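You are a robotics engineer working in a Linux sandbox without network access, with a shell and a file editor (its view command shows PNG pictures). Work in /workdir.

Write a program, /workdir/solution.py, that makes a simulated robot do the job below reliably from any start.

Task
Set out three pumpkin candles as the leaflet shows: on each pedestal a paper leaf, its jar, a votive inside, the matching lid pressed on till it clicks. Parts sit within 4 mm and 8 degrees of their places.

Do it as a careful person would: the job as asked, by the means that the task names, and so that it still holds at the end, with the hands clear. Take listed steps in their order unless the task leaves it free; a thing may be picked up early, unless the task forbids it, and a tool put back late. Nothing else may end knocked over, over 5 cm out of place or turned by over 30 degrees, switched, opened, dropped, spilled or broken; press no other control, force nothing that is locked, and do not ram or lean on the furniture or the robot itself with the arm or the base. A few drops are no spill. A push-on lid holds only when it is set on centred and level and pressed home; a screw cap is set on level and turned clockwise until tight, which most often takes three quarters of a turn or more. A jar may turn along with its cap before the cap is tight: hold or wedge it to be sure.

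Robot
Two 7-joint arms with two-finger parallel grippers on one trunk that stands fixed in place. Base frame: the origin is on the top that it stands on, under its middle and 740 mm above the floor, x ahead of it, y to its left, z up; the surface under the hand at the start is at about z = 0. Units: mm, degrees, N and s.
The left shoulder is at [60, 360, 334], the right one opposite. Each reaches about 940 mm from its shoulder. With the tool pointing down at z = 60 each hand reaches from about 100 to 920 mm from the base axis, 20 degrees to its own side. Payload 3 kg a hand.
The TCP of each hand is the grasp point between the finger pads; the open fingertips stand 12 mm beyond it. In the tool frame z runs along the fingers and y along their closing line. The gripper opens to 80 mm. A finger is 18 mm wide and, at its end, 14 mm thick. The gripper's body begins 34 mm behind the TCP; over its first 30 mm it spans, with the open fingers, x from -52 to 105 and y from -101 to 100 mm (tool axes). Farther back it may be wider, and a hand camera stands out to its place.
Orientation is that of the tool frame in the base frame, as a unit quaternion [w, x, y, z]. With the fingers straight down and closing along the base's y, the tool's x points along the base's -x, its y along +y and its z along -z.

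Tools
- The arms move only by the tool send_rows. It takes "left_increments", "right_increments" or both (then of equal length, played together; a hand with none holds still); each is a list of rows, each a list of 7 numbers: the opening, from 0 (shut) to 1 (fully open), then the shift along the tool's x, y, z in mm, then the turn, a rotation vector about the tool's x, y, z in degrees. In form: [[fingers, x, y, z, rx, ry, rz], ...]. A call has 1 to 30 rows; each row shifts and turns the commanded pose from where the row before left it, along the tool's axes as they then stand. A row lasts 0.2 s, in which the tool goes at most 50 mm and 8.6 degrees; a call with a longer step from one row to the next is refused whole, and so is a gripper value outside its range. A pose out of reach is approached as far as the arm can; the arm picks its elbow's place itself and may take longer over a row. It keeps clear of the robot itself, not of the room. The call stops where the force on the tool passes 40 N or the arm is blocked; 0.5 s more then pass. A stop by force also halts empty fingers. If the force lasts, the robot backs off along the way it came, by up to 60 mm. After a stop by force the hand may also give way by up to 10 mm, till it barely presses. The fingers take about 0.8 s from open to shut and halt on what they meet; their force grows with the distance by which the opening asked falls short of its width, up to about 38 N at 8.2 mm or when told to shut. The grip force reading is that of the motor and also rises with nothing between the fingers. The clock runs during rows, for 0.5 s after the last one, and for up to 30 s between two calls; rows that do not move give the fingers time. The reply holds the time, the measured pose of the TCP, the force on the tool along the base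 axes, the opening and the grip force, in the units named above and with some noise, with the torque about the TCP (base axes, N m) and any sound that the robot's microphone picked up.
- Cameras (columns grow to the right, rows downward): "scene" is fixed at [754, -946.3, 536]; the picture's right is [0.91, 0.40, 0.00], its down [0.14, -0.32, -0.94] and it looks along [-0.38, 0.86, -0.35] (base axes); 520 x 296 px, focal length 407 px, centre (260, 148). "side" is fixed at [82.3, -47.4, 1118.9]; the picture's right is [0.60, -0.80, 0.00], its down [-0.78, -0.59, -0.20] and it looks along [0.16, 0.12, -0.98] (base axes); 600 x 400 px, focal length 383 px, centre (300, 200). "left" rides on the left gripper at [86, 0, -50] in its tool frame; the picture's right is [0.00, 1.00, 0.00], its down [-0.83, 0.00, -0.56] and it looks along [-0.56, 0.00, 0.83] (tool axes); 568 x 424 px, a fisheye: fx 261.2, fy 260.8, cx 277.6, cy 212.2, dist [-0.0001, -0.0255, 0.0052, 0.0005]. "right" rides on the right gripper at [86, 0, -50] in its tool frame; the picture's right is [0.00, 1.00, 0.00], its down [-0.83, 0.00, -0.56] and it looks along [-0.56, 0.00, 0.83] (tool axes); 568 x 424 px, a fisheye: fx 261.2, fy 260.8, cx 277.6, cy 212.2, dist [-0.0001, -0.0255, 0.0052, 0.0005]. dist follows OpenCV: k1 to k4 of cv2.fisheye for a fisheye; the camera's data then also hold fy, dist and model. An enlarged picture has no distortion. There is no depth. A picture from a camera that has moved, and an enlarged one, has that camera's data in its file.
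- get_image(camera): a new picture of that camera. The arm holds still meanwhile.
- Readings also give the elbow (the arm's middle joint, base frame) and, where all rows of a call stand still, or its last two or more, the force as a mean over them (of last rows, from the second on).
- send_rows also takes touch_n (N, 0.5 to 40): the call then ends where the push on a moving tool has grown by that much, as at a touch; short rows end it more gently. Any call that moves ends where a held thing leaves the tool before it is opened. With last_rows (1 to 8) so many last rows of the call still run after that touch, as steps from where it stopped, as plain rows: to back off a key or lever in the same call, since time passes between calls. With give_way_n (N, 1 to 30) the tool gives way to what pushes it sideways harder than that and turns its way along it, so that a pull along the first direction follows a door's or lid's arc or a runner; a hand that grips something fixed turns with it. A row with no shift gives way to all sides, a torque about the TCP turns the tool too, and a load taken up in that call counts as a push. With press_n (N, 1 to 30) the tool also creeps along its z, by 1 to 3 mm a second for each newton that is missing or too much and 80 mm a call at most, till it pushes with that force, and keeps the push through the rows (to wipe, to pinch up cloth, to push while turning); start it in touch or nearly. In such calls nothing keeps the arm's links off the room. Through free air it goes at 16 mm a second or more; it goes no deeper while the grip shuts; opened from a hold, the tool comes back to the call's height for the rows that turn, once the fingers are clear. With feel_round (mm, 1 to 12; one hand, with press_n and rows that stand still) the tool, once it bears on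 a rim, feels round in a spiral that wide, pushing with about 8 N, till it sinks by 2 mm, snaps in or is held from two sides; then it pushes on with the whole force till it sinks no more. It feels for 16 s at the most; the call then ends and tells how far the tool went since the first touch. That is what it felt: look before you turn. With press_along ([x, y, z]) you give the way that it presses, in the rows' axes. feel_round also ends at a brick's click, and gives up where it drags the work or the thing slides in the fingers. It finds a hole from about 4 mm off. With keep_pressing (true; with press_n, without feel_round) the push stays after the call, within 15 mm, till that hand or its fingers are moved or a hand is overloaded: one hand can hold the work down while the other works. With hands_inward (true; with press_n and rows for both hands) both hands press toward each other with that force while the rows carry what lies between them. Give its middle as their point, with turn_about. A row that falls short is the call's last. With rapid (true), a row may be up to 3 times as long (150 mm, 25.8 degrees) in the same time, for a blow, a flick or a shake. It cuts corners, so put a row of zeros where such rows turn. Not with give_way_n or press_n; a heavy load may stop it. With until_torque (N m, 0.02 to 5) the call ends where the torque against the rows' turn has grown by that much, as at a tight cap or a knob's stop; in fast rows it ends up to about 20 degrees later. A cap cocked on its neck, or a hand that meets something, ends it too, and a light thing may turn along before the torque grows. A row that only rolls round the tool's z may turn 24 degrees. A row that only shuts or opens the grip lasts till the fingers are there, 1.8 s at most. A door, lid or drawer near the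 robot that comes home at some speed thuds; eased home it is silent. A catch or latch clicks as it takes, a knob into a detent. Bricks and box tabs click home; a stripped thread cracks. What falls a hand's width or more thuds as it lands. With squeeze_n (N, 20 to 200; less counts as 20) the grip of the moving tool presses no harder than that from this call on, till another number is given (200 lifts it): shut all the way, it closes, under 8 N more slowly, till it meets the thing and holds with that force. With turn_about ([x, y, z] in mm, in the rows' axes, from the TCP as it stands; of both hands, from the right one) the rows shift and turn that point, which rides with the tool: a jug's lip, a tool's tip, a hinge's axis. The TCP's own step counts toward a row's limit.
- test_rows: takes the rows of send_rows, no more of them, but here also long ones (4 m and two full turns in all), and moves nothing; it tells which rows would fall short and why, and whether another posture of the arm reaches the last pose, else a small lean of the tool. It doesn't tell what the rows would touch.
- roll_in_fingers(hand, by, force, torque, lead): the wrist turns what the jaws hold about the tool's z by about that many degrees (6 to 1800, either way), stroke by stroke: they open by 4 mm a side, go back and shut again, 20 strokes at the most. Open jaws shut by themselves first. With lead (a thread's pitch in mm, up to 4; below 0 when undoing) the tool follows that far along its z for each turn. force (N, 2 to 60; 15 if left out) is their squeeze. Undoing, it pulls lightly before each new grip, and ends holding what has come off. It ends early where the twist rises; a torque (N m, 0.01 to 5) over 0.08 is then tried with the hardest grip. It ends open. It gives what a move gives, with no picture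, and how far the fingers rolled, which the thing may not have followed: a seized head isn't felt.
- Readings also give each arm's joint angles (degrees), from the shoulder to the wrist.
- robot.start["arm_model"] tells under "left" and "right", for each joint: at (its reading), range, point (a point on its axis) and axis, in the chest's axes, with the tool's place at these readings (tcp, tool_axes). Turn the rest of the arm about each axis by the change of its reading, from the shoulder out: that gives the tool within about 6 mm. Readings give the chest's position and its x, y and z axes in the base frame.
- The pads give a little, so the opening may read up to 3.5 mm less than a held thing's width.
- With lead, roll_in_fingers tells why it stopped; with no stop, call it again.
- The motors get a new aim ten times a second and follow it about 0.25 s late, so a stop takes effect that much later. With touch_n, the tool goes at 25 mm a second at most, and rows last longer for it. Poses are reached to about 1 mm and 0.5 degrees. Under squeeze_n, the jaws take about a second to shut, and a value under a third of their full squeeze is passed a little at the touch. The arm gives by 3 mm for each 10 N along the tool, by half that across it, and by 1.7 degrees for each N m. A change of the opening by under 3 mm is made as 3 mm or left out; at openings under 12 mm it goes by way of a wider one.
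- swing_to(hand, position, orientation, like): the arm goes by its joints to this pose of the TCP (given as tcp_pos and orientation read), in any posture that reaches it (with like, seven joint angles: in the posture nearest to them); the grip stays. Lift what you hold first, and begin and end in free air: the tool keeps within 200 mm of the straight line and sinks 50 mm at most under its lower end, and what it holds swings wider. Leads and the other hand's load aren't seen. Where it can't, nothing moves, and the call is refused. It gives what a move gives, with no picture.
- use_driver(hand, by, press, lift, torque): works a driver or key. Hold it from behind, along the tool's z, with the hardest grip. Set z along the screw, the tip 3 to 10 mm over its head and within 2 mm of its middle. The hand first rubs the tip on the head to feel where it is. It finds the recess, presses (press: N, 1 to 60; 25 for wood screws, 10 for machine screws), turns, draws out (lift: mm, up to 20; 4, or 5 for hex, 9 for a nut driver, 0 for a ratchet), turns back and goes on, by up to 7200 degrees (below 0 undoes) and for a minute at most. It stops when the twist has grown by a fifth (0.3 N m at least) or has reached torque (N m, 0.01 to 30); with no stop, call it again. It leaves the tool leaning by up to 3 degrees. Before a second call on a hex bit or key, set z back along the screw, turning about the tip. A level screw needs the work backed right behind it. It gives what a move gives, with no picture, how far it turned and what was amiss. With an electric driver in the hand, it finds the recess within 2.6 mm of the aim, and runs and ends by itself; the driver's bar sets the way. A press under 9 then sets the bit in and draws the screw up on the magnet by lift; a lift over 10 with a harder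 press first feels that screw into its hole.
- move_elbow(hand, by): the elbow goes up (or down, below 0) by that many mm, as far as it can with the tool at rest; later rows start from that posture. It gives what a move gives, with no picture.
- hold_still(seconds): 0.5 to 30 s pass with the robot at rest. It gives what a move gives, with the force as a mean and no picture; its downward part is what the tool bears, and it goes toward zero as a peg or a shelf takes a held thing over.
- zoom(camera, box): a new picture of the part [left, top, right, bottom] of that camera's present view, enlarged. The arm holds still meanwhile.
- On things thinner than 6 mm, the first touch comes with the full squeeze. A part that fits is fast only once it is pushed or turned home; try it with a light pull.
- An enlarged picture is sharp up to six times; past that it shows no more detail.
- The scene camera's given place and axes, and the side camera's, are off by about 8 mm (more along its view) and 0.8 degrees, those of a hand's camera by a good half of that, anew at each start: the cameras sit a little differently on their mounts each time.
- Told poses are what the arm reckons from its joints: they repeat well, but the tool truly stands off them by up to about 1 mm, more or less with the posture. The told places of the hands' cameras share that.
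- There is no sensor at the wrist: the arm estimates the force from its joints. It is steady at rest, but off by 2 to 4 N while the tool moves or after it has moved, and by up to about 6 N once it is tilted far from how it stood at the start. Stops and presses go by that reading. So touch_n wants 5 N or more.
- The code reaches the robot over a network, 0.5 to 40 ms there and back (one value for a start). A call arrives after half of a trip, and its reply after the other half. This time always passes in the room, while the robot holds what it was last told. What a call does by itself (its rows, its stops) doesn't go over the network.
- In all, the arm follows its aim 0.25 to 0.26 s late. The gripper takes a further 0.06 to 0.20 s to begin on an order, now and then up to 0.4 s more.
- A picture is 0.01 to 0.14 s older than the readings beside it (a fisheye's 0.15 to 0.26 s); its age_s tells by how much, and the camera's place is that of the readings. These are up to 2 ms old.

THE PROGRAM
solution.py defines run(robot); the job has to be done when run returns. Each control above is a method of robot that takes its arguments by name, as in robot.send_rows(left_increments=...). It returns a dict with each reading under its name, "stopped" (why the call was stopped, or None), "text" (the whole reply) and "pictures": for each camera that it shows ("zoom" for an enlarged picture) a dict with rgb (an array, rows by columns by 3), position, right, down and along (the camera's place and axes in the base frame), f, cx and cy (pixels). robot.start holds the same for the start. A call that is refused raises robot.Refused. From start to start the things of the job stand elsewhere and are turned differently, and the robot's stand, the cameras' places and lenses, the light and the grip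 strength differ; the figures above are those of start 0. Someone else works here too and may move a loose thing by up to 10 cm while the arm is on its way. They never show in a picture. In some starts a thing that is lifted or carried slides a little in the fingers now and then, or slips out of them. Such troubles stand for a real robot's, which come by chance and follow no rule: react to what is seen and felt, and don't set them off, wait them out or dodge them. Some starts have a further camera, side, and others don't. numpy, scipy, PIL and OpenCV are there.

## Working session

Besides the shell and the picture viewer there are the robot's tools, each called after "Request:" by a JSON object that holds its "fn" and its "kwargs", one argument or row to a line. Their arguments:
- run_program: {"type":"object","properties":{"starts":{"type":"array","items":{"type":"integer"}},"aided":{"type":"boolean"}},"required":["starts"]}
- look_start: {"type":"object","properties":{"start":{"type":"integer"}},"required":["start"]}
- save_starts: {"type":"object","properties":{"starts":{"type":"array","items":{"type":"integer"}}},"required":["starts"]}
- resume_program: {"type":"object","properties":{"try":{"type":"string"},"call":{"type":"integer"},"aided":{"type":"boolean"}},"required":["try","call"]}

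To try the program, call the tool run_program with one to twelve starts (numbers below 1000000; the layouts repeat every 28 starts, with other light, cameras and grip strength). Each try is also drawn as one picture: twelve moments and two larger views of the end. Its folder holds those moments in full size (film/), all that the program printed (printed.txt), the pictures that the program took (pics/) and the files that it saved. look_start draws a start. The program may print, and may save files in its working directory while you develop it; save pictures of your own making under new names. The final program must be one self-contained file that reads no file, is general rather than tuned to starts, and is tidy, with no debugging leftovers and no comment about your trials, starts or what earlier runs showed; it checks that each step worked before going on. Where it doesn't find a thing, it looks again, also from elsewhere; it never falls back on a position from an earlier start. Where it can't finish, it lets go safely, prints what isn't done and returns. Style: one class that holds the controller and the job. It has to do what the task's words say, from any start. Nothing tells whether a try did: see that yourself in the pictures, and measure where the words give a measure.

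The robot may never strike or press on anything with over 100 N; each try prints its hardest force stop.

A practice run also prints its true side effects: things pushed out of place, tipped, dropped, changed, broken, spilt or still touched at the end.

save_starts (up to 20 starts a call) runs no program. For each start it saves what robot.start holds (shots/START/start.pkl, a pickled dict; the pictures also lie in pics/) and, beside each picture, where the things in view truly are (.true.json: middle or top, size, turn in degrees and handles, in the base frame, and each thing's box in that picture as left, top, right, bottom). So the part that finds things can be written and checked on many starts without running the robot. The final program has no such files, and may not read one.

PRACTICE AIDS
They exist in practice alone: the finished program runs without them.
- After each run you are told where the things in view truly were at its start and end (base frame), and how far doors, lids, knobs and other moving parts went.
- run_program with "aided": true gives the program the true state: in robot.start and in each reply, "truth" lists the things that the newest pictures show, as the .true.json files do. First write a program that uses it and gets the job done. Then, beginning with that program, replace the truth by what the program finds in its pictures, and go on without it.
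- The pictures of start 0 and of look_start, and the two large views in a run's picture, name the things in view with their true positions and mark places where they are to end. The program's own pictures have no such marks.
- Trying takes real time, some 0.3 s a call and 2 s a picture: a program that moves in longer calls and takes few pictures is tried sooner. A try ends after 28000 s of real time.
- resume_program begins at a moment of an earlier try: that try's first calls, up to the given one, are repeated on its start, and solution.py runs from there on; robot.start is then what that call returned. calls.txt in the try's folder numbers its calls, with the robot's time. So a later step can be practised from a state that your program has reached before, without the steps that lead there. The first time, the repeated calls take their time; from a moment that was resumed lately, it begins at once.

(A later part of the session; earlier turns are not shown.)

```bash
cd /workdir && cat src/a_head.py src/e_job.py | head -700
```

```text
"""Sets out three pumpkin candles on the riser, as the leaflet shows.

Units are mm, degrees and N.  A pose is a 4 x 4 matrix in the base frame.
"""
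from itertools import product
from types import SimpleNamespace as Record

import cv2
import numpy as np
from numpy.linalg import inv
from scipy.ndimage import gaussian_filter1d
from scipy.sparse.csgraph import dijkstra
from scipy.spatial.distance import cdist
from scipy.spatial.transform import Rotation


# ---------------------------------------------------------------- geometry

X, Y, Z = 0, 1, 2


def shift(x=0.0, y=0.0, z=0.0):
    """The shift, or stack of shifts."""
    offset = np.stack(np.broadcast_arrays(x, y, z), -1)
    pose = np.zeros(offset.shape[:-1] + (4, 4)) + np.eye(4)
    pose[..., :3, 3] = offset
    return pose


def spin(axis, degrees):
    """The turn, or stack of turns, about one axis."""
    angle = np.radians(degrees)
    i, j = (axis + 1) % 3, (axis + 2) % 3
    pose = np.zeros(np.shape(angle) + (4, 4)) + np.eye(4)
    pose[..., i, i] = pose[..., j, j] = np.cos(angle)
    pose[..., j, i], pose[..., i, j] = np.sin(angle), -np.sin(angle)
    return pose


def apply(pose, points):
    return np.asarray(points, float) @ pose[..., :3, :3].swapaxes(-1, -2) + pose[..., None, :3, 3]


def nudged(pose, step):
    """The pose shifted by step[:3] and turned about its origin by the rotation vector step[3:]."""
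    moved = pose.copy()
    moved[:3, 3] += step[:3]
    moved[:3, :3] = Rotation.from_rotvec(step[3:], degrees=True).as_matrix() @ pose[:3, :3]
    return moved


def step_between(start, end):
    """The step that nudges one pose onto another."""
    turn = Rotation.from_matrix(end[..., :3, :3] @ start[..., :3, :3].swapaxes(-1, -2))
    return np.concatenate([end[..., :3, 3] - start[..., :3, 3], turn.as_rotvec(degrees=True)], -1)


def size(vector):
    return np.linalg.norm(vector, axis=-1)


def unit(vector):
    return vector / np.maximum(size(vector), 1e-9)[..., None]


def heading(pose):
    return np.degrees(np.arctan2(pose[1, 0], pose[0, 0]))


def tilt(pose):
    return np.degrees(np.arccos(np.clip(pose[2, 2], -1, 1)))


def nearest(poses, pose):
    """Of some poses, the one that is turned least from this."""
    return poses[size(step_between(poses, pose)[:, 3:]).argmin()]


def lattice(*axes):
    return np.stack(np.meshgrid(*axes, indexing='ij'), -1).reshape(-1, len(axes)).astype(float)


def ring(radius, z, x=0.0, count=48):
    angle = np.linspace(0, 2 * np.pi, count, endpoint=False)
    return np.column_stack([x + radius * np.cos(angle), radius * np.sin(angle), np.full(count, z)])


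def drum(radius, low, high, x=0.0):
    return np.vstack([ring(radius, low, x), ring(radius, high, x)])


def lobed(radius, z, dent):
    """A ring of ten lobes, from crease to crease; the first lobe points along x."""
    angle = np.radians(np.arange(-18, 342, 6))
    swell = radius * (1 - dent * (1 - np.abs(np.cos(5 * angle))))
    return np.column_stack([swell * np.cos(angle), swell * np.sin(angle), np.full(60, z)])


def pumpkin(profile, dent):
    """The ten convex wedges of a pumpkin with this (radius, height) profile."""
    wedge = [lobed(radius, z, dent)[:7] for radius, z in profile] + [[(0, 0, z) for _, z in profile]]
    return list(apply(spin(Z, np.arange(0, 360, 36)), np.vstack(wedge)))


def tube(path, sides):
    """The convex pieces of a stalk along (x, z, radius) stations."""
    path = np.array(path, float)
    lean = np.degrees(np.arctan2(np.gradient(path[:, 0]), np.gradient(path[:, 1])))
    rings = [apply(shift(x, 0, z) @ spin(Y, a), ring(r, 0, count=sides)) for (x, z, r), a in zip(path, lean)]
    return [np.vstack(pair) for pair in zip(rings, rings[1:])]


def block(xs, ys, zs, frame=np.eye(4)):
    """A solid is a box in a frame of its own, its upright edges rounded out by a radius."""
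    low, high = np.array([xs, ys, zs], float).T
    return Record(frame=frame @ shift(*(low + high) / 2), half=(high - low) / 2, radius=0.0)


def column(x, y, radius, low, high, frame=np.eye(4)):
    return Record(frame=frame @ shift(x, y, (low + high) / 2), half=np.array([0, 0, (high - low) / 2]),
                  radius=radius)


def placed(solids, pose):
    return [Record(frame=pose @ s.frame, half=s.half, radius=s.radius) for s in solids]


def bulk(solid):
    """Points whose hull is the solid."""
    box = lattice(*[np.unique(np.linspace(-h, h, 7)) for h in solid.half])
    return apply(solid.frame, (box[:, None] + np.unique(ring(solid.radius, 0, count=16), axis=0)).reshape(-1, 3))


def distance(solid, points):
    """Signed distance of points from a solid."""
    def outside(a, b):
        return np.sqrt(np.maximum(a, 0) ** 2 + np.maximum(b, 0) ** 2) + np.minimum(np.maximum(a, b), 0)

    local = solid.frame[:3, :3].T @ (points.reshape(-1, 3) - solid.frame[:3, 3]).T
    x, y, z = (np.abs(local) - solid.half[:, None]).astype(np.float32)
    return outside(outside(x, y) - solid.radius, z).reshape(points.shape[:-1])


def beads(start, end, radius, count):
    """A row of balls, each (x, y, z, radius)."""
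    return np.column_stack([np.linspace(start, end, count), np.full(count, radius)])


# ---------------------------------------------------------------- the controller and the job

class CandleSetter:
    """Finds the parts with the hands' cameras and moves them one by one, checking each step.
    One arm works at a time while the other is parked.  A step that goes wrong raises RuntimeError;
    the job then goes on from what is known to be done."""

    SETBACKS = (RuntimeError, ValueError, IndexError, cv2.error)    # the others come of unusable pictures
    TRIES = 20                                       # for each part
    LIMITS = ((2.1, 4.5), (2.7, 6.0), (3.5, 7.5))    # mm and degrees by which a part may be seen to miss its
                                                     # place: at first, and as correcting it does not help

    def __init__(self, robot):
        self.robot, self.state = robot, robot.start
        self.random = np.random.default_rng(0)
        self.clicked, self.at_rest = False, False
        chest = shift(*robot.start['chest position'])
        chest[:3, :3] = np.transpose(robot.start['chest axes'])
        self.arms = [Record(name=name, sign=sign, lens=make_view(robot.start['pictures'][name]),
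                            shoulder=chest @ shift(*robot.start['arm_model'][name]['point'][1]),
                            mount=np.eye(4), table=None, opening=80, aim=None, load=None, grip=None, trail=[])
                     for name, sign in (('left', -1), ('right', 1))]
        for arm in self.arms:
            arm.eye = inv(self.tool(arm)) @ arm.lens.told
        self.active = self.arms[0]
        self.wall = 540.0                       # until it is seen, it is taken to be close by the left arm
        self.raised = []                        # places near which the table may not be bare
        self.unseen = np.ones(TOP.shape[:2])    # how likely a missing part is to lie at each place
        self.riser = Record(kind=RISER, colour='pale', pose=None, doubts=0)
        self.leaflet = Record(kind=LEAFLET, colour='pale', pose=None)
        stacks = [[(p.leaf, p.leaf_colour), (JAR, p.colour), (VOTIVE, 'pale'), (LID, p.colour)] for p in PLAN]
        self.parts = [Record(kind=stack[level][0], colour=stack[level][1], pedestal=pedestal, level=level,
                             pose=None, mounted=False, done=False, staged=False,
                             tries=0, misses=0, daring=0, shunned=[])
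                      for level in range(4) for pedestal, stack in zip(PLAN, stacks)]

    # ---- readings and moves

    def call(self, control, **arguments):
        try:
            reply = getattr(self.robot, control)(**arguments)
        except self.robot.Refused as refusal:
            raise RuntimeError(f'{control} was refused: {refusal}') from refusal
        self.clicked |= 'snap' in str(reply.get('heard'))
        if control in ('send_rows', 'swing_to', 'hold_still'):
            self.state, self.at_rest = reply, control == 'hold_still'
        return reply

    def tool(self, arm):
        pose = shift(*self.state[f'{arm.name}_tcp_pos'])
        pose[:3, :3] = Rotation.from_quat(self.state[f'{arm.name}_orientation'], scalar_first=True).as_matrix()
        return pose

    def joints(self, arm):
        return np.array(self.state[f'{arm.name}_joint angles'])

    def width(self, arm):
        return self.state[f'{arm.name}_gripper_width']

    def off(self, arm, pose):
        """How far the tool is from a pose, in mm and degrees together."""
        return size(step_between(self.tool(arm), pose))

    def other(self, arm):
        return self.arms[arm is self.arms[0]]

    def rows(self, arm, poses, stride):
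        """Rows that take the tool straight to each pose in turn."""
        rows, tool = [], self.tool(arm) if arm.aim is None else arm.aim
        for pose in poses:
            step = step_between(tool, pose)
            count = int(max(size(step[:3]) / stride, size(step[3:]) / 5)) + 1
            for k in range(count):
                axes = nudged(tool, step * k / count)[:3, :3]
                rows.append([arm.opening / 80, *(step.reshape(2, 3) @ axes / count).ravel().tolist()])
            tool = pose
        return {f'{arm.name}_increments': rows}

    def glide(self, arm, poses, stride=20, **options):
        """Goes straight through the poses.  Tells whether something stopped the tool."""
        stopped = self.call('send_rows', **self.rows(arm, poses, stride), **options)['stopped']
        arm.aim = poses[-1] if not stopped and self.off(arm, poses[-1]) < 1.6 else None
        self.check_load(arm)
        return bool(stopped)

    def set_fingers(self, arm, opening, **options):
        arm.opening = opening
        self.call('send_rows', **{f'{arm.name}_increments': [[opening / 80] + [0] * 6]}, **options)

    def check_load(self, arm):
        part = arm.load
        if part and ('left the tool' in str(self.state['stopped']) or self.width(arm) < 0.55 * part.kind.hold.width):
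            self.lose(part, self.tool(arm))
            arm.load = None
            raise RuntimeError('it slipped out of the fingers')

    def swing(self, arm, posture):
        """Takes the arm to a posture by a route that keeps clear of everything.  If it does not get
        through, it goes back the way it came."""
        if np.abs(self.joints(arm) - posture).max() < 1:
            return
        balls = hand_balls(self.width(arm))
        if arm.load:
            balls = np.vstack([balls, carried(inv(arm.grip), arm.load.kind.balls)])
        unseen = 290 if self.leaflet.pose is None else 170 if self.riser.pose is None else 50
        solids = self.solids(arm, self.joints(self.other(arm))) + placed([TABLE], shift(z=unseen))
        stations = route(arm, self.joints(arm), posture, balls, solids, self.random)
        trail = [stations[0]]
        for start, end in zip(stations, stations[1:]):
            for step in np.linspace(start, end, int(np.abs(end - start)[:6].max() / 50) + 2)[1:]:
                if not self.hop(arm, trail[-1], step):
                    back, arm.trail = trail if len(trail) > 1 else arm.trail, []
                    for earlier in back[::-1]:
                        self.hop(arm, self.joints(arm), earlier)
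                    raise RuntimeError('the arm did not get through')
                trail.append(step)
        arm.trail = trail

    def hop(self, arm, before, after):
        """One short move by the joints; by rows along the same way if that is refused.  Tells
        whether the tool got there."""
        pose = tool_pose(arm, after)
        turn = Rotation.from_matrix(pose[:3, :3]).as_quat(scalar_first=True)
        try:
            stopped = self.call('swing_to', hand=arm.name, position=pose[:3, 3].tolist(),
                                orientation=turn.tolist(), like=after.tolist())['stopped']
        except RuntimeError:
            ways = tool_pose(arm, np.linspace(before, after, 6)[1:])
            return all(not self.glide(arm, [way], 35) and self.off(arm, way) < 15 for way in ways)
        arm.aim = None if stopped else pose
        self.check_load(arm)
        return not stopped

    def park(self, arm):
        if self.off(arm, tool_pose(arm, PARKED)) > 10:
            self.swing(arm, PARKED)

    def travel(self, arm, posture):
        self.park(self.other(arm))
        self.active = arm
        self.swing(arm, posture)

    # ---- the room

    def things(self):
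        return [thing for thing in [self.riser, self.leaflet] + self.parts if thing.pose is not None]

    def structure(self):
        return POST + [solid for arm in self.arms for solid in placed(BASE, arm.shoulder)]

    def solids(self, arm, others_joints=PARKED, without=None):
        """All that the arm has to keep off."""
        frames = joint_frames(self.other(arm), others_joints)
        balls = np.vstack([link_balls(self.other(arm), frames, {**UPPER_ARM, **FOREARM}),
                           carried(frames[-1], np.array([(0, 0, -70, 112.0)]))])
        return ([TABLE, block((-2000, 2000), (self.wall, 2000), (-500, 2000))] + self.structure()
                + [column(x, y, radius + 20, z - radius, z + radius) for x, y, z, radius in balls]
                + [solid for thing in self.things() if thing is not without
                   for solid in placed(thing.kind.solids, thing.pose)])

    def on_table(self, points):
        """How far inside the table's edges these points are.  The leaflet stands at the far edge."""
        x, y = points[..., 0], points[..., 1]
        return np.minimum(self.leaflet.pose[0, 3] + 140 - x, 650 - np.abs(self.wall - 660 - y))

    def stack(self, part):
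        return [other for other in self.parts if other.pedestal is part.pedestal]

    def goals(self, part):
        """The poses, all alike, in which a part is in its place.  A lid's stem points as in the
        leaflet, unless many tries have not got it on that way."""
        place = part.pedestal
        goal = self.riser.pose @ shift(place.x, 0, place.top)
        if part.level == 0:
            goal = goal @ spin(Z, place.turn) @ shift(place.beyond)
        elif part.kind is JAR:
            goal = goal @ shift(z=1)
        else:
            goal[:2, 3] = self.stack(part)[1].pose[:2, 3]
            goal = goal @ shift(z=7 if part.kind is VOTIVE else 42)
        return goal @ (JAR.turns if part.kind is LID and part.tries > 6 else part.kind.turns)

    def aims(self, part):
        """Where a part is set down: in its place, but a leaf that would touch an arm's base there
        is shifted and turned as little as keeps it off."""
        if part.level:
            return self.goals(part)
        x, y, yaw = lattice(np.linspace(-2.4, 2.4, 13), np.linspace(-2.4, 2.4, 13), range(-5, 6)).T
        poses = self.goals(part) @ shift(x, y) @ spin(Z, yaw)
        blades = apply(poses, part.kind.layers[-1][0])[..., :2]
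        room = np.min([size(blades - arm.shoulder[:2, 3]) for arm in self.arms], (0, 2))
< truncated lines 340-439 >
... result: result.evidence)
                part = next((part for part in missing if part.kind is found.kind), None)
                if (part and found.quality > max(part.kind.proof, 0.45) and found.shown > 0.5
                        and colour_of(close, part.kind, found.pose) == colour):
                    part.pose = found.pose
                    self.hide_thing(wide, part, part.pose)

    def go_and_see(self, arms, target, poses, extra=0):
        """Takes one of the arms to the easiest of these tool poses from which its camera has a
        free view of the target, and returns that arm."""
        choices = []
        for arm in arms:
            sight = np.linspace((poses @ arm.eye)[:, :3, 3], target, 12)[:-3]
            blocked = np.any([distance(solid, sight) < 5 for solid in self.solids(arm)], (0, 1))
            cost, begin = assess(arm, poses[:, None], self.width(arm), self.solids(arm) + placed([TABLE], shift(z=70)))
            cost += extra + 6 * blocked + size(begin - self.joints(arm)) / 150 + (arm is not self.active)
            choices.append((cost.min(), begin[cost.argmin()], arm))
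        cost, posture, arm = min(choices, key=lambda choice: choice[0])
        if np.isinf(cost):
            raise RuntimeError('no place to look from')
        self.travel(arm, posture)
        return arm

    def find_large(self, thing, views, poses):
        """Finds the riser or the leaflet, among these poses, in views over the table."""
        kind, hues = thing.kind, [colour_map(view, 'pale') for view in views]
        guesses = locate(views, kind, poses) @ spin(Z, np.array([0, 180] if kind is RISER else [0]))
        found = max((fit(views, hues, kind, guess, (20, 20, 0, 0, 0, 8), (24, 18, 14, 10, 8, 6)) for guess in guesses),
                    key=lambda result: result.evidence)
        if found.quality < 0.15:
            raise RuntimeError(f'the {kind.name} was not found')
        thing.pose = found.pose

    def find_fixtures(self, posture):
        """Finds the wall, the leaflet and the riser from above, with both cameras."""
        views = []
        for arm in self.arms:
            self.travel(arm, posture)
            views.append(self.view(arm))
        self.wall = table_edge(views[0]) + 10
        x, y, yaw = lattice(range(440, 800, 14), range(-500, 600, 14), range(-130, -45, 5)).T
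        self.find_large(self.leaflet, views, shift(x, y) @ spin(Z, yaw))
        for view in views:
            self.hide_thing(view, self.leaflet, self.leaflet.pose)
        x, y, yaw = lattice(range(100, 660, 16), range(-520, 620, 16), range(0, 180, 6)).T
        self.find_large(self.riser, views, shift(x, y) @ spin(Z, yaw))

    def calibrate(self, arm):
        """Measures the riser, and how the camera sits on the hand, from three unlike sides.  The
        finger pads in the same pictures tie the camera to the tool."""
        views, stood = [], []
        targets = apply(self.riser.pose, lattice((-50, 0, 50), [0], [40]))
        for away in (320, 210, 210):
            poses = np.vstack([lookouts(target, away, (-5, 15, 30)) for target in targets])
            apart = [size(step_between(poses, earlier)[:, 3:]) for earlier in stood] or [0]
            self.go_and_see([arm], targets[1], poses, -np.minimum(np.min(apart, 0), 130) / 30)
            stood.append(self.tool(arm))
            views.append(self.view_of(arm, self.riser, self.riser.pose, 300))
        hues = [colour_map(view, 'pale') for view in views]
        found = max((fit(views, hues, RISER, guess, (10, 10, 0.3, 0, 0, 3), (16, 12, 9, 6, 4, 3, 2, 2, 1.5),
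                         mount_spread=(4, 4, 5, 0.5, 0.5, 0.5))
                     for guess in self.riser.pose @ spin(Z, np.array([0, 180]))), key=lambda result: result.evidence)
        if found.quality < 0.35:
            raise RuntimeError('the riser was not seen clearly')
        anchors = []
        for view, hue, tool in zip(views, hues, stood):
            view.pose = view.told @ found.mount
            anchors.append((Record(**{**vars(view), 'open': np.ones_like(hue)}), hue, pads(self.width(arm)), tool))
        found = fit(views, hues, RISER, found.pose, (3, 3, 0.3, 0, 0, 1), (3, 2, 2, 1.5, 1.5),
                    mount_spread=(2, 2, 2, 0.3, 0.3, 0.3), anchors=anchors)
        self.riser.pose, arm.mount = found.pose, found.mount

    def survey(self, posture):
        """Finds what can be seen from above, with the arms in this posture."""
        for arm in self.arms:
            tool = self.tool(arm)
            self.glide(arm, [shift(z=max(420 - tool[2, 3], 0)) @ tool], 40)
        self.find_fixtures(posture)
        for arm in self.arms[::-1]:
            self.calibrate(arm)
            self.travel(arm, posture)
            self.scan(arm, 0.9)

    def follow_riser(self):
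        """Finds the riser anew; what stands on it has gone with it."""
        before, self.riser.doubts = self.riser.pose, 0
        self.find_fixtures(SURVEYING)
        for part in self.parts:
            if part.pose is not None and part.pose[2, 3] > 30:
                part.pose = nearest(self.riser.pose @ spin(Z, np.array([0, 180])), before) @ inv(before) @ part.pose
        for arm in self.arms:
            self.calibrate(arm)

    def lose(self, part, pose):
        """Notes that a part is no longer where it was."""
        part.pose, part.mounted, part.done = None, False, False
        self.unseen = np.maximum(self.unseen, 0.15 + np.exp(-(size(TOP[..., :2] - pose[:2, 3]) / 150) ** 2))

    def seek(self, parts, looks):
        """Looks for missing parts, each time at the place where they most likely have gone unseen."""
        for _ in range(looks):
            if all(part.pose is not None for part in parts):
                return
            solids = self.structure() + [s for thing in self.things() for s in placed(thing.kind.solids, thing.pose)]
            free = np.min([distance(solid, TOP + [0, 0, 10]) for solid in solids], 0) > 20
            hope = blurred(self.unseen * free * (self.on_table(TOP) > 60), 12)
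            target = TOP.reshape(-1, 3)[hope.argmax()] + [0, 0, 20]
            self.unseen *= 1 - 0.5 * (size(TOP - target) < 100)
            poses = np.vstack([lookouts(target, away, (5, 20, 34)) for away in (330, 450)])
            self.scan(self.go_and_see(self.arms, target, poses), 1.1)

    # ---- planning

    def release_poses(self, part, targets, grips):
        """Where the tool lets go of a part.  The fingers do not fit into a jar: they take a votive
        down until they are just above the rim."""
        tools = targets @ grips
        if part.kind is VOTIVE and targets[..., 2, 3].min() > 20:
            tips = apply(grips, [(-9, 0, 12), (9, 0, 12)])[..., 2].min(-1)
            tools = shift(z=np.maximum(44 - tips, 0)) @ tools
        return tools

    def reach(self, arm, part, contacts, grips=None):
        """The cost of gripping a part at each of these tool poses, and the posture to begin from.
        With the grips given, the part goes along on the way up or down."""
        ways = approach(contacts)
        load = None if grips is None else carried(ways @ inv(grips)[..., None, :, :], part.kind.balls)
        cost, begin = assess(arm, ways, part.kind.hold.opening, self.solids(arm, without=part), load, part.daring)
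        for other, contact, penalty in part.shunned:
            if other is arm:
                apart = size(step_between(contacts, contact))
                cost += np.where(apart < 8, penalty, 6.0 * (apart < 25))
        return cost, begin

    def dead_end(self, part, where='it'):
        """No grip is left: the hand may from now on be asked nearer to the robot, which has the
        last word on keeping clear of itself."""
        part.daring = min(part.daring + 9, 45)
        raise RuntimeError(f'no grip reaches {where}')

    def spots(self, part, rest):
        """Poses at open spots of the table for a part that lies as rest does, and their costs."""
        points = lattice(range(160, 680, 40), range(-540, 640, 40), [20]) + [*self.random.uniform(-20, 20, 2), 0]
        solids = self.solids(self.active, without=part)[1:]
        room = np.min([distance(solid, points) for solid in solids], 0) - part.kind.reach
        cost = np.maximum(1 - room / 110, 0) * 3 + np.maximum(25 - room, 0) / 2
        cost[(room < 5) | (self.on_table(points) < 120)] = np.inf
        for place in self.raised:
            cost += 4 * np.maximum(1 - size(points - place) / 300, 0)
        cost += size(points[:, :2] - [400, 0]) / 250 + self.random.uniform(0, 0.5, len(points))
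        best = [k for k in np.argsort(cost)[:16] if np.isfinite(cost[k])]
        if not best:
            raise RuntimeError('no free spot on the table')
        middle = middle_of(part.kind, rest)
        turned = all_round(shift(*-middle[:2]) @ rest, 30)
        return (shift(*points[best, :2].T)[:, None] @ turned).reshape(-1, 4, 4), np.repeat(cost[best], len(turned))

    def boxed_in(self, part, before):
        """Whether hardly a grip will reach a part once the parts before it are in their places."""
        poses = [other.pose for other in before]
        for other in before:
            other.pose = self.goals(other)[0]
        grips = part.kind.hold.grips
        costs = [self.reach(arm, part, part.pose @ grips, grips)[0] for arm in self.arms]
        for other, pose in zip(before, poses):
            other.pose = pose
        return np.isfinite(costs).sum() < 3

    def choices(self, part, grips):
        """Each arm with each of a set of grips, and what it costs to take and to leave a part so."""
        period = 360 / len(self.goals(part))
        alike = (grips.stance[:, None] == grips.stance) & ((grips.yaw[:, None] - grips.yaw) % period == 0)
        contacts, releases = part.pose @ grips.grips, self.release_poses(part, self.aims(part)[0], grips.grips)
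        steep = np.where(np.abs(contacts[:, 2, 1]) > 0.35, np.inf, 3 * (1 + contacts[:, 2, 2]))
        for arm in self.arms:
            takes, begin = self.reach(arm, part, contacts, grips.grips)
            leaves = np.where(alike, self.reach(arm, part, releases, grips.grips)[0], np.inf).min(1)
            for grip, posture, take, leave in zip(grips.grips, begin, takes + steep + grips.cost, leaves + grips.cost):
                yield Record(arm=arm, grip=grip, posture=posture, take=take, leave=leave, spots=None)

    def plan(self, part, aside=False):
        """Chooses the arm and the grip for a part.  If no good grip serves both where it lies and at
        its place, it is first set down at a spot from which one does.  None if no grip reaches it."""
        choices = []
        for grips in part.kind.hold.sets:
            choices += self.choices(part, grips)
            takers = sorted((c for c in choices if np.isfinite(c.take)), key=lambda c: c.take)
            leavers = sorted((c for c in choices if np.isfinite(c.leave)), key=lambda c: c.leave)
            if takers and leavers and max(takers[0].take, leavers[0].leave) < 12:
                break
        if not leavers:
            self.dead_end(part, 'its place')
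        if not takers:
            return None
        direct = min(takers, key=lambda c: c.take + c.leave + 0.3 * (c.arm is not self.active))
        good = direct.take + direct.leave < takers[0].take + leavers[0].leave + (20 if part.staged else 7)
        if good and not aside:
            return direct
        spots, cost = self.spots(part, np.eye(4))
        onward = np.min([c.leave + self.reach(c.arm, part, spots @ c.grip, c.grip)[0] for c in leavers[:30:6]], 0)
        for choice in takers[:12]:
            if np.isfinite(self.reach(choice.arm, part, spots @ choice.grip, choice.grip)[0] + onward).any():
                choice.spots = spots, cost + onward
                return choice
        if np.isfinite(direct.leave) and not aside:
            return direct
        takers[0].spots = self.spots(part, part.pose)
        return takers[0]

    def way_out(self, part):
        """A short slide after which a grip reaches a leaf.  It shuns the way up the leaf's slope,
        where the leaf rest would be pushed along."""
        steps = np.vstack([ring(length, 0, count=12) for length in (30, 45, 60)])
        poses, coarse = shift(*steps.T) @ part.pose, part.kind.hold.sets[0]
        takes = [min((self.reach(arm, part, pose @ coarse.grips, coarse.grips)[0] + coarse.cost).min()
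                     for arm in self.arms) for pose in poses]
        room = gaps(carried(poses, part.kind.balls), self.solids(self.active, without=part)[1:]).min(1)
        cost = np.minimum(takes, 60) + size(steps) / 5 + np.maximum(-steps @ part.pose[:3, 2], 0) - np.minimum(room, 5)
        return shift(*steps[np.argmin(cost + self.random.uniform(0, part.tries, len(steps)))])

    # ---- handling

    def passable(self, arm, part, contact):
        """Whether the way down to a pose of contact is clear of the things and of the robot itself."""
        way = approach(contact)
        if gaps(carried(way, hand_balls(part.kind.hold.opening)), self.solids(arm, without=part)).min() < -2.5:
            return False
        return 'every row is in reach' in self.call('test_rows', **self.rows(arm, [way[2], contact], 20))['text']

    def descend(self, arm, part, *contacts):
        """Brings the tool to just above the first of these poses of contact to which the way is
        clear.  Returns that pose and the way back up."""
        for contact in contacts:
            if not self.passable(arm, part, contact):
                continue
            way, above = approach(contact), shift(z=7) @ contact
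            met = self.glide(arm, [way[2]], touch_n=12) or self.glide(arm, [above], touch_n=8)
            if not met and self.off(arm, above) < 5:
                return contact, [way[2], way[0]]
            self.glide(arm, [way[1], way[0]])
            if met:
                part.shunned.append((arm, contact, 12))
                self.raised.append(contact[:3, 3])
                raise RuntimeError('the hand met something on its way down')
        part.shunned.append((arm, contacts[0], np.inf))
        raise RuntimeError('the way down is not clear')

    def go_over(self, arm, part, contact, posture):
        """Travels to the posture above a pose of contact, which stays shunned unless the arm gets there."""
        part.shunned.append((arm, contact, 12))
        self.travel(arm, posture)
        part.shunned.pop()

    def hover(self, arm, part, grip, posture):
        """Takes the open hand over a part and finds the part again from there."""
        self.park(self.other(arm))
        self.set_fingers(arm, part.kind.hold.opening)
        expected = part.pose
        self.go_over(arm, part, expected @ grip, posture)
        self.refind(arm, part, 14, part.mounted)
        if size(step_between(expected, part.pose)) > 20:
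            raise RuntimeError('it lies otherwise than it seemed')
```

```bash
cd /workdir && sed -n 188,300p src/e_job.py
```

```text
        x, y, yaw = lattice(np.linspace(-2.4, 2.4, 13), np.linspace(-2.4, 2.4, 13), range(-5, 6)).T
        poses = self.goals(part) @ shift(x, y) @ spin(Z, yaw)
        blades = apply(poses, part.kind.layers[-1][0])[..., :2]
        room = np.min([size(blades - arm.shoulder[:2, 3]) for arm in self.arms], (0, 2))
        return poses[[np.argmin((np.hypot(x, y) / 4) ** 4 + (yaw / 8) ** 4 + np.maximum(SKIRT - room, 0) / 4)]]

    def miss(self, part):
        """By how many mm and degrees a part is off its place."""
        step = step_between(nearest(self.goals(part), part.pose), part.pose)
        return size(step[:3]), tilt(part.pose) if part.kind is VOTIVE else size(step[3:])

    # ---- looking

    def snapshot(self, arm, target=None, radius=0):
        """A picture from the hand's camera, enlarged to a radius about the target if that fits in."""
        if not self.at_rest:
            self.call('hold_still', seconds=0.5)
        tool, lens, picture = self.tool(arm), arm.lens, None
        if target is not None:
            lens.pose = tool @ arm.eye
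            half = max(47, lens.f[0] * np.arctan2(radius, size(target - lens.pose[:3, 3])))
            if half < 150:
                u, v = np.clip(project(lens, target), half, np.array(lens.shape[::-1]) - half).tolist()
                box = [u - half, v - half, u + half, v + half]
                picture = self.call('zoom', camera=arm.name, box=[float(edge) for edge in box])['pictures']['zoom']
        if picture is None:
            picture = self.call('get_image', camera=arm.name)['pictures'][arm.name]
        view = make_view({**picture, 'position': (tool @ arm.eye)[:3, 3]}, arm.mount, arm.table)
        if arm.table is None:
            view.table = arm.table = table_colour(view)
        hide(view, hand_pieces(self.width(arm)), tool, 0.8)
        return view

    def view(self, arm, target=None, radius=0):
        """A picture of the table, with the robot left out."""
        view = self.snapshot(arm, target, radius)
        hide(view, [bulk(solid) for solid in self.structure()], np.eye(4), 0.6)
        return view

    def hide_thing(self, view, thing, pose):
        large = thing.kind in (RISER, LEAFLET)
        pieces = [bulk(solid) for solid in thing.kind.solids] if large else sum(thing.kind.layers, [])
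        hide(view, pieces, pose, 0.6)

    def view_of(self, arm, thing, pose, slack):
        """A picture of a thing that is expected at a pose, with what is in front of it left out."""
        middle = middle_of(thing.kind, pose)
        view = self.view(arm, middle, thing.kind.reach * 1.15 + slack)
        if arm.load and arm.load is not thing:
            self.hide_thing(view, arm.load, self.tool(arm) @ inv(arm.grip))
        for other in self.things():
            higher = other.pose[2, 3] - pose[2, 3]
            nearer = size(view.pose[:3, 3] - middle) - size(view.pose[:3, 3] - middle_of(other.kind, other.pose))
            if other is thing or higher < -20 or (higher < 20 and nearer < 0):
                continue
            if thing.kind is VOTIVE and other.kind is JAR and size(other.pose[:3, 3] - pose[:3, 3]) < 15:
                view.open *= filled(view, [polygon(view, ring(20, 47.4), other.pose)])
            else:
                self.hide_thing(view, other, other.pose)
        return view

    def find_at(self, arm, part, pose, slack, level=False):
        """The pose of a part that is expected near this one, or None if it is not there."""
        middle = shift(*middle_of(part.kind, pose))
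        guesses = middle @ spin(Z, np.array([0, -12, 12])) @ inv(middle) @ pose
        found = recognise(self.view_of(arm, part, pose, slack), part.kind, part.colour, guesses, slack, level)
        if found.quality < part.kind.proof or found.shown < 0.2:
            return None
        return nearest(found.pose @ part.kind.turns, pose)

    def refind(self, arm, part, slack, level=False):
        """Measures a part anew where it is thought to be."""
        expected, part.pose = part.pose, self.find_at(arm, part, part.pose, slack, level)
        if part.pose is None:
            self.lose(part, expected)
            raise RuntimeError(f'the {self.describe(part)} is not where it was')

    def see_riser(self, arm):
        """The riser's pose as it looks from here."""
        view = self.view_of(arm, self.riser, self.riser.pose, 100)
        found = fit([view], [colour_map(view, 'pale')], RISER, self.riser.pose, (4, 4, 0, 0, 0, 1.5), (6, 4, 3, 2, 1.5))
        if found.quality < 0.3 or size(step_between(self.riser.pose, found.pose)) > 4.5:
            self.riser.doubts += 1
            raise RuntimeError('the riser is not where it was')
        self.riser.doubts = 0
        return found.pose

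    def scan(self, arm, slope):
        """Looks for all missing parts from where the arm stands."""
        wide = self.view(arm)
        for thing in self.things():
            self.hide_thing(wide, thing, thing.pose)
        near = size(TOP[..., :2] - wide.pose[:2, 3]) < slope * wide.pose[2, 3]
        self.unseen *= 1 - 0.8 * near * sample(wide, wide.open, TOP)
        for colour in COLOURS:
            alike = [part for part in self.parts if part.colour == colour]
            kinds = {id(part.kind): part.kind for part in alike}.values()
            for spot in blobs(wide, colour, near & (self.on_table(TOP) > 35))[:10]:
                missing = [part for part in alike if part.pose is None and not part.done]
                if not missing or sample(wide, wide.open, spot[None, None]) < 0.5:
                    continue
                close = self.view(arm, spot, 100)
                found = max((recognise(close, kind, colour, shift(*spot[:2]) @ kind.rests, 26) for kind in kinds),
                            key=lambda result: result.evidence)
                part = next((part for part in missing if part.kind is found.kind), None)
                if (part and found.quality > max(part.kind.proof, 0.45) and found.shown > 0.5
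                        and colour_of(close, part.kind, found.pose) == colour):
                    part.pose = found.pose
                    self.hide_thing(wide, part, part.pose)

    def go_and_see(self, arms, target, poses, extra=0):
        """Takes one of the arms to the easiest of these tool poses from which its camera has a
        free view of the target, and returns that arm."""
```

```bash
cd /workdir && sed -n 550,860p src/e_job.py
```

```text
        self.refind(arm, part, 14, part.mounted)
        if size(step_between(expected, part.pose)) > 20:
            raise RuntimeError('it lies otherwise than it seemed')

    def drag(self, part):
        """Slides a leaf whose stalk no grip reaches into the open, under the fingertips."""
        slide = self.way_out(part)
        choices = []
        for arm in self.arms:
            cost, begin = self.reach(arm, part, shift(z=4) @ part.pose @ FINGERTIPS, FINGERTIPS)
            cost += self.reach(arm, part, shift(z=4) @ slide @ part.pose @ FINGERTIPS, FINGERTIPS)[0]
            cost += gaps(carried(FINGERTIPS, hand_balls(part.kind.hold.opening)), part.kind.solids[-1:])[:, 0] < 5
            choices.append((cost.min(), begin[cost.argmin()], FINGERTIPS[cost.argmin()], arm))
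        cost, posture, touch, arm = min(choices, key=lambda choice: choice[0])
        if np.isinf(cost):
            self.dead_end(part)
        self.hover(arm, part, touch, posture)
        self.descend(arm, part, shift(z=4) @ part.pose @ touch)
        self.glide(arm, [shift(z=-12) @ part.pose @ touch], 3, touch_n=6)
        self.glide(arm, [slide @ self.tool(arm)], 5, press_n=7, press_along=self.downward(arm))
        self.glide(arm, approach(self.tool(arm))[2::-2])
        part.pose = shift(*slide[:3, 3] / 2) @ part.pose
        self.refind(arm, part, 35)

    def grasp(self, arm, part, grip, posture):
        """Closes the fingers on a part, a little off their middle if there is no other room, and
        returns the way up."""
        hold = part.kind.hold
        self.hover(arm, part, grip, posture)
        contact = part.pose @ grip
        sideways = unit(np.cross(contact[:3, Y], [0, 0, 1]))
        contact, way_up = self.descend(arm, part, *(shift(*sideways * mm) @ contact for mm in (0, 4, -4)))
        self.glide(arm, [contact], 4, touch_n=8)
        self.set_fingers(arm, 0, squeeze_n=hold.squeeze)
        if abs(self.width(arm) - hold.width) > 2 + 0.12 * hold.width:
            part.shunned.append((arm, contact, 6))
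            self.set_fingers(arm, hold.opening)
            self.glide(arm, way_up)
            raise RuntimeError('the fingers did not close on it')
        short = inv(contact) @ self.tool(arm)
        short[1, 3] = 0    # the closing fingers have centred the part
        arm.load, arm.grip = part, inv(part.pose) @ contact @ short
        return way_up

    def let_go(self, arm, pose, way_up):
        part, arm.load = arm.load, None
        part.pose = pose
        self.set_fingers(arm, part.kind.hold.opening)
        self.glide(arm, way_up)

    def pick(self, arm, part, grip, posture):
        way_up = self.grasp(arm, part, grip, posture)
        part.pose, part.mounted, part.done = None, False, False
        self.glide(arm, way_up)

    def nudge(self, part):
        """Corrects a part that sits nearly right by a short move, in which the arm's own errors
        cancel.  A closed jar may be moved by its lid; a leaf that carries a jar is slid."""
        riders = [other for other in self.stack(part)[part.level:] if other.mounted]
        step = step_between(part.pose, nearest(self.aims(part), part.pose)) * [1, 1, 0, 0, 0, 1]
        correction, choices = nudged(part.pose, step) @ inv(part.pose), []
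        for fine, arm, handle in product((0, 1), self.arms, riders if part.level else [part]):
            if fine and min(choice[0] for choice in choices) < 12:
                break
            grips = handle.kind.hold.sets[fine]
            cost, begin = self.reach(arm, handle, handle.pose @ grips.grips)
            cost += self.reach(arm, handle, correction @ handle.pose @ grips.grips)[0] + grips.cost
            choices.append((cost.min(), begin[cost.argmin()], grips.grips[cost.argmin()], arm, handle))
        cost, posture, grip, arm, handle = min(choices, key=lambda choice: choice[0])
        if np.isinf(cost):
            self.dead_end(part)
        way_up = self.grasp(arm, handle, grip, posture)
        for rider in riders:
            rider.pose = correction @ rider.pose
        contact, lift = handle.pose @ arm.grip, shift(z=2 if part.level or len(riders) == 1 else 0)
        self.glide(arm, [lift @ self.tool(arm), lift @ contact, contact], 2, touch_n=10)
        self.let_go(arm, handle.pose, [correction @ pose for pose in way_up])
        self.judge(part)

    def measure_grip(self, arm):
        """Measures how the load sits in the fingers, in which it may have slid.  Tells whether
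        nothing is amiss with it, as far as the hand does not hide it."""
        kind, grip = arm.load.kind, arm.grip
        view = self.snapshot(arm, middle_of(kind, self.tool(arm) @ inv(grip)), kind.reach * 1.15 + 8)
        tool, hue = self.tool(arm), colour_map(view, arm.load.colour)

        def refine(pose):
            return fit([view], [hue], kind, pose, (2, 1, 2) + (kind.hold.play,) * 3, (3, 2, 1.5, 1, 1), tool)

        found = refine(tool @ inv(grip))
        if found.shown < 0.25:
            return True
        starts = [shift(z=-drop) @ tool @ spin(Y, angle) @ inv(grip) for drop in (0, -3, 3, 6) for angle in (0, -8, 8)]
        slid = max(map(refine, starts[1:]), key=lambda result: result.evidence)
        if slid.quality > found.quality + 0.15:
            found = slid
        if found.quality > 0.5:
            arm.grip = inv(found.pose) @ tool
        return found.quality > 0.35

    def measure_support(self, arm, part):
        """Looks at what the part is to be set on or into, and returns where to aim from here.
        The load hides much of the riser, so that this look at it counts only half."""
        if part.level >= 2:
            self.refind(arm, self.stack(part)[1], 8)
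            return self.aims(part)
        seat = shift(part.pedestal.x)
        return shift(*step_between(self.riser.pose @ seat, self.see_riser(arm) @ seat)[:2] / 2) @ self.aims(part)

    def downward(self, arm):
        return (-self.tool(arm)[2, :3]).tolist()

    def press(self, arm):
        """Presses a lid straight down until it clicks.  If it does not while it is held, it is left
        to settle level, and pressed with the fingertips on its dome."""
        arm.aim = None
        for opening, force in ((0, 18), (19, 18), (19, 26)):
            if not self.clicked and opening != arm.opening:
                self.set_fingers(arm, opening)
            if not self.clicked:
                still = {f'{arm.name}_increments': [[opening / 80] + [0] * 6] * 8}
                self.call('send_rows', **still, press_n=force, press_along=self.downward(arm))

    def place(self, arm, spots=None):
        """Sets the load in its place, or down at the best of these spots with their costs."""
        part = arm.load
        targets, extra = spots or (self.aims(part), 0)
        releases = self.release_poses(part, targets, arm.grip)
        cost, begin = self.reach(arm, part, releases, arm.grip)
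        best = np.argmin(cost + extra + size(begin - self.joints(arm)) / 300)
        if np.isinf(cost[best]):
            raise RuntimeError('it cannot be set down from this grip')
        self.go_over(arm, part, releases[best], begin[best])
        target = targets[best]
        if not self.measure_grip(arm) and spots is None:
            raise RuntimeError('it is not held as it should be')
        if spots is None:
            target = self.measure_support(arm, part)[best]
        self.clicked = False
        contact, way_up = self.descend(arm, part, self.release_poses(part, target, arm.grip))
        last = 1 if part.level == 0 else 0 if part.kind is VOTIVE and spots is None else -4
        self.glide(arm, [shift(z=last) @ contact], 2, touch_n=6)
        if part.kind is LID and spots is None:
            self.press(arm)
        self.let_go(arm, target, way_up)
        if spots is None:
            self.check(part)
        else:
            part.staged = True
            self.refind(arm, part, 10)

    def put_down(self, arm, spots):
        """Sets the load down where it is meant to go or, failing that, somewhere on the table."""
        for attempt in range(6):
            try:
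                return self.place(arm, spots if attempt < 2 else self.spots(arm.load, np.eye(4)))
            except self.SETBACKS as setback:
                if not arm.load:
                    raise
                print(f'{self.describe(arm.load)}: {setback}')
        part, tool = arm.load, self.tool(arm)
        self.glide(arm, [shift(z=-tool[2, 3]) @ tool], touch_n=6)
        self.let_go(arm, None, [tool])
        self.lose(part, tool)

    def inspect(self, parts):
        """Measures parts of one pedestal from straight above, against the riser.  What is not made
        out is looked for again from other sides."""
        middle = middle_of(parts[0].kind, parts[0].pose)
        poses, extra = lookouts(middle, 240, (27, 34, 41)), 0
        for slack in (10, 25, 45):
            arm = self.go_and_see(self.arms, middle, poses, extra)
            extra += 20 * (size(step_between(poses, self.tool(arm))[:, 3:]) < 70)
            correction = self.riser.pose @ inv(self.see_riser(arm))
            for part in parts:
                pose = self.find_at(arm, part, part.pose, slack, level=True)
                if pose is not None:
                    part.pose, parts = correction @ pose, [other for other in parts if other is not part]
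            if not parts:
                return
        self.lose(parts[0], parts[0].pose)
        raise RuntimeError(f'the {self.describe(parts[0])} is not on its pedestal')

    def judge(self, part):
        """Measures the leaf and the jar on a pedestal where this part has been moved.  A closed jar
        is where its lid is."""
        leaf, jar, _, lid = self.stack(part)
        self.inspect([other for other in (lid if lid.mounted else jar, leaf) if other.mounted])
        if lid.mounted:
            jar.pose[:2, 3] = lid.pose[:2, 3]
        for other in (leaf, jar):
            if other.mounted:
                off, turned = self.miss(other)
                limits = self.LIMITS[min(other.misses // 2 + other.done, 2)]
                other.done = off < limits[0] and turned < limits[1]
                if not other.done:
                    other.misses += 1
                    print(f'{self.describe(other)}: it sits {off:.1f} mm and {turned:.0f} degrees off')

    def check(self, part):
        """Checks a part that has just been set in its place.  A votive that is seen in its jar goes
        with the jar from then on."""
        votive = self.stack(part)[2]
        if part is votive:
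            self.inspect([part])
            part.done, part.pose = True, None
            return
        if part.kind is LID and not self.clicked:
            self.inspect([part])
            raise RuntimeError('it did not click')
        part.mounted, part.done = True, part.kind is LID
        self.judge(part)
        if part.kind is JAR and votive.done:
            votive.pose = self.goals(votive)[0]
            self.check(votive)

    # ---- the job

    def describe(self, part):
        colour = {'pale': 'white'}.get(part.colour, part.colour)
        if part.kind is VOTIVE:
            return 'votive for the ' + self.describe(self.stack(part)[1])
        return f'{colour} {part.kind.name}'

    def next_part(self):
        """All leaves come first, then the jars, the votives and the lids."""
        due = [part for part in self.parts if not part.done and part.tries < self.TRIES
               and all(below.done for below in self.stack(part)[:part.level])]
        return min(due, key=lambda part: (part.level, part.tries // 3), default=None)

    def advance(self, part, aside=False):
        """Takes a part one move nearer to its place, or only aside to an open spot."""
        self.seek([part], 4)
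        if part.pose is None:
            raise RuntimeError('it was not found')
        jar = self.stack(part)[1]
        if part.mounted and (max(self.miss(part)) < 15 or self.stack(part)[3].mounted):
            return self.nudge(part)
        if part.level == 0 and jar.mounted:
            part, aside = jar, True
        choice = self.plan(part, aside)
        if choice:
            self.pick(choice.arm, part, choice.grip, choice.posture)
            self.put_down(choice.arm, choice.spots)
        elif part.level == 0:
            self.drag(part)
        else:
            self.make_room(part, aside)
            self.dead_end(part)

    def make_room(self, part, aside):
        """Moves a loose neighbour away from a part that no grip reaches, and looks at that anew."""
        near = [other for other in self.parts if other is not part and other.pose is not None and not other.mounted
                and size(other.pose[:3, 3] - part.pose[:3, 3]) < 130]
        if near and not aside:
            self.advance(near[part.tries % len(near)], True)
        self.lose(part, part.pose)
        self.seek([part], 4)

    def attempt(self, name, step, *arguments):
        try:
            step(*arguments)
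        except self.SETBACKS as setback:
            print(f'{name}: {setback}')
            return False
        return True

    def prepare(self):
        """Finds all parts, and sets aside those that would be out of reach when their turn comes."""
        self.attempt('survey', self.seek, self.parts, 10)
        self.raised = [leaf.pose[:3, 3] for leaf in self.parts[:3] if leaf.pose is not None]
        for number, part in enumerate(self.parts):
            for _ in range(4):
                if part.level and part.pose is not None and self.boxed_in(part, self.parts[:number]):
                    self.attempt(self.describe(part), self.advance, part, True)

    def work(self):
        """Goes on until each part is done or has had its tries."""
        while part := self.next_part():
            if self.riser.doubts > 1:
                self.attempt('riser', self.follow_riser)
            part.tries += 1
            self.attempt(self.describe(part), self.advance, part)
            if self.active.load:
                self.attempt(self.describe(part), self.put_down, self.active, None)

    def run(self):
        postures_above = SURVEYING + np.outer([0, -20, 20, -35], np.eye(7)[0])
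        if any(self.attempt('survey', self.survey, posture) for posture in postures_above):
            self.prepare()
            self.work()
            for lid in self.parts[-3:]:
                if lid.mounted:
                    self.attempt('last look', self.judge, lid)
            self.work()
            self.attempt('parking', self.park, self.active)
        undone = [self.describe(part) for part in self.parts if not part.done]
        print('Not done: ' + ', '.join(undone) if undone else 'All three candles are set out.')


def run(robot):
    CandleSetter(robot).run()
```

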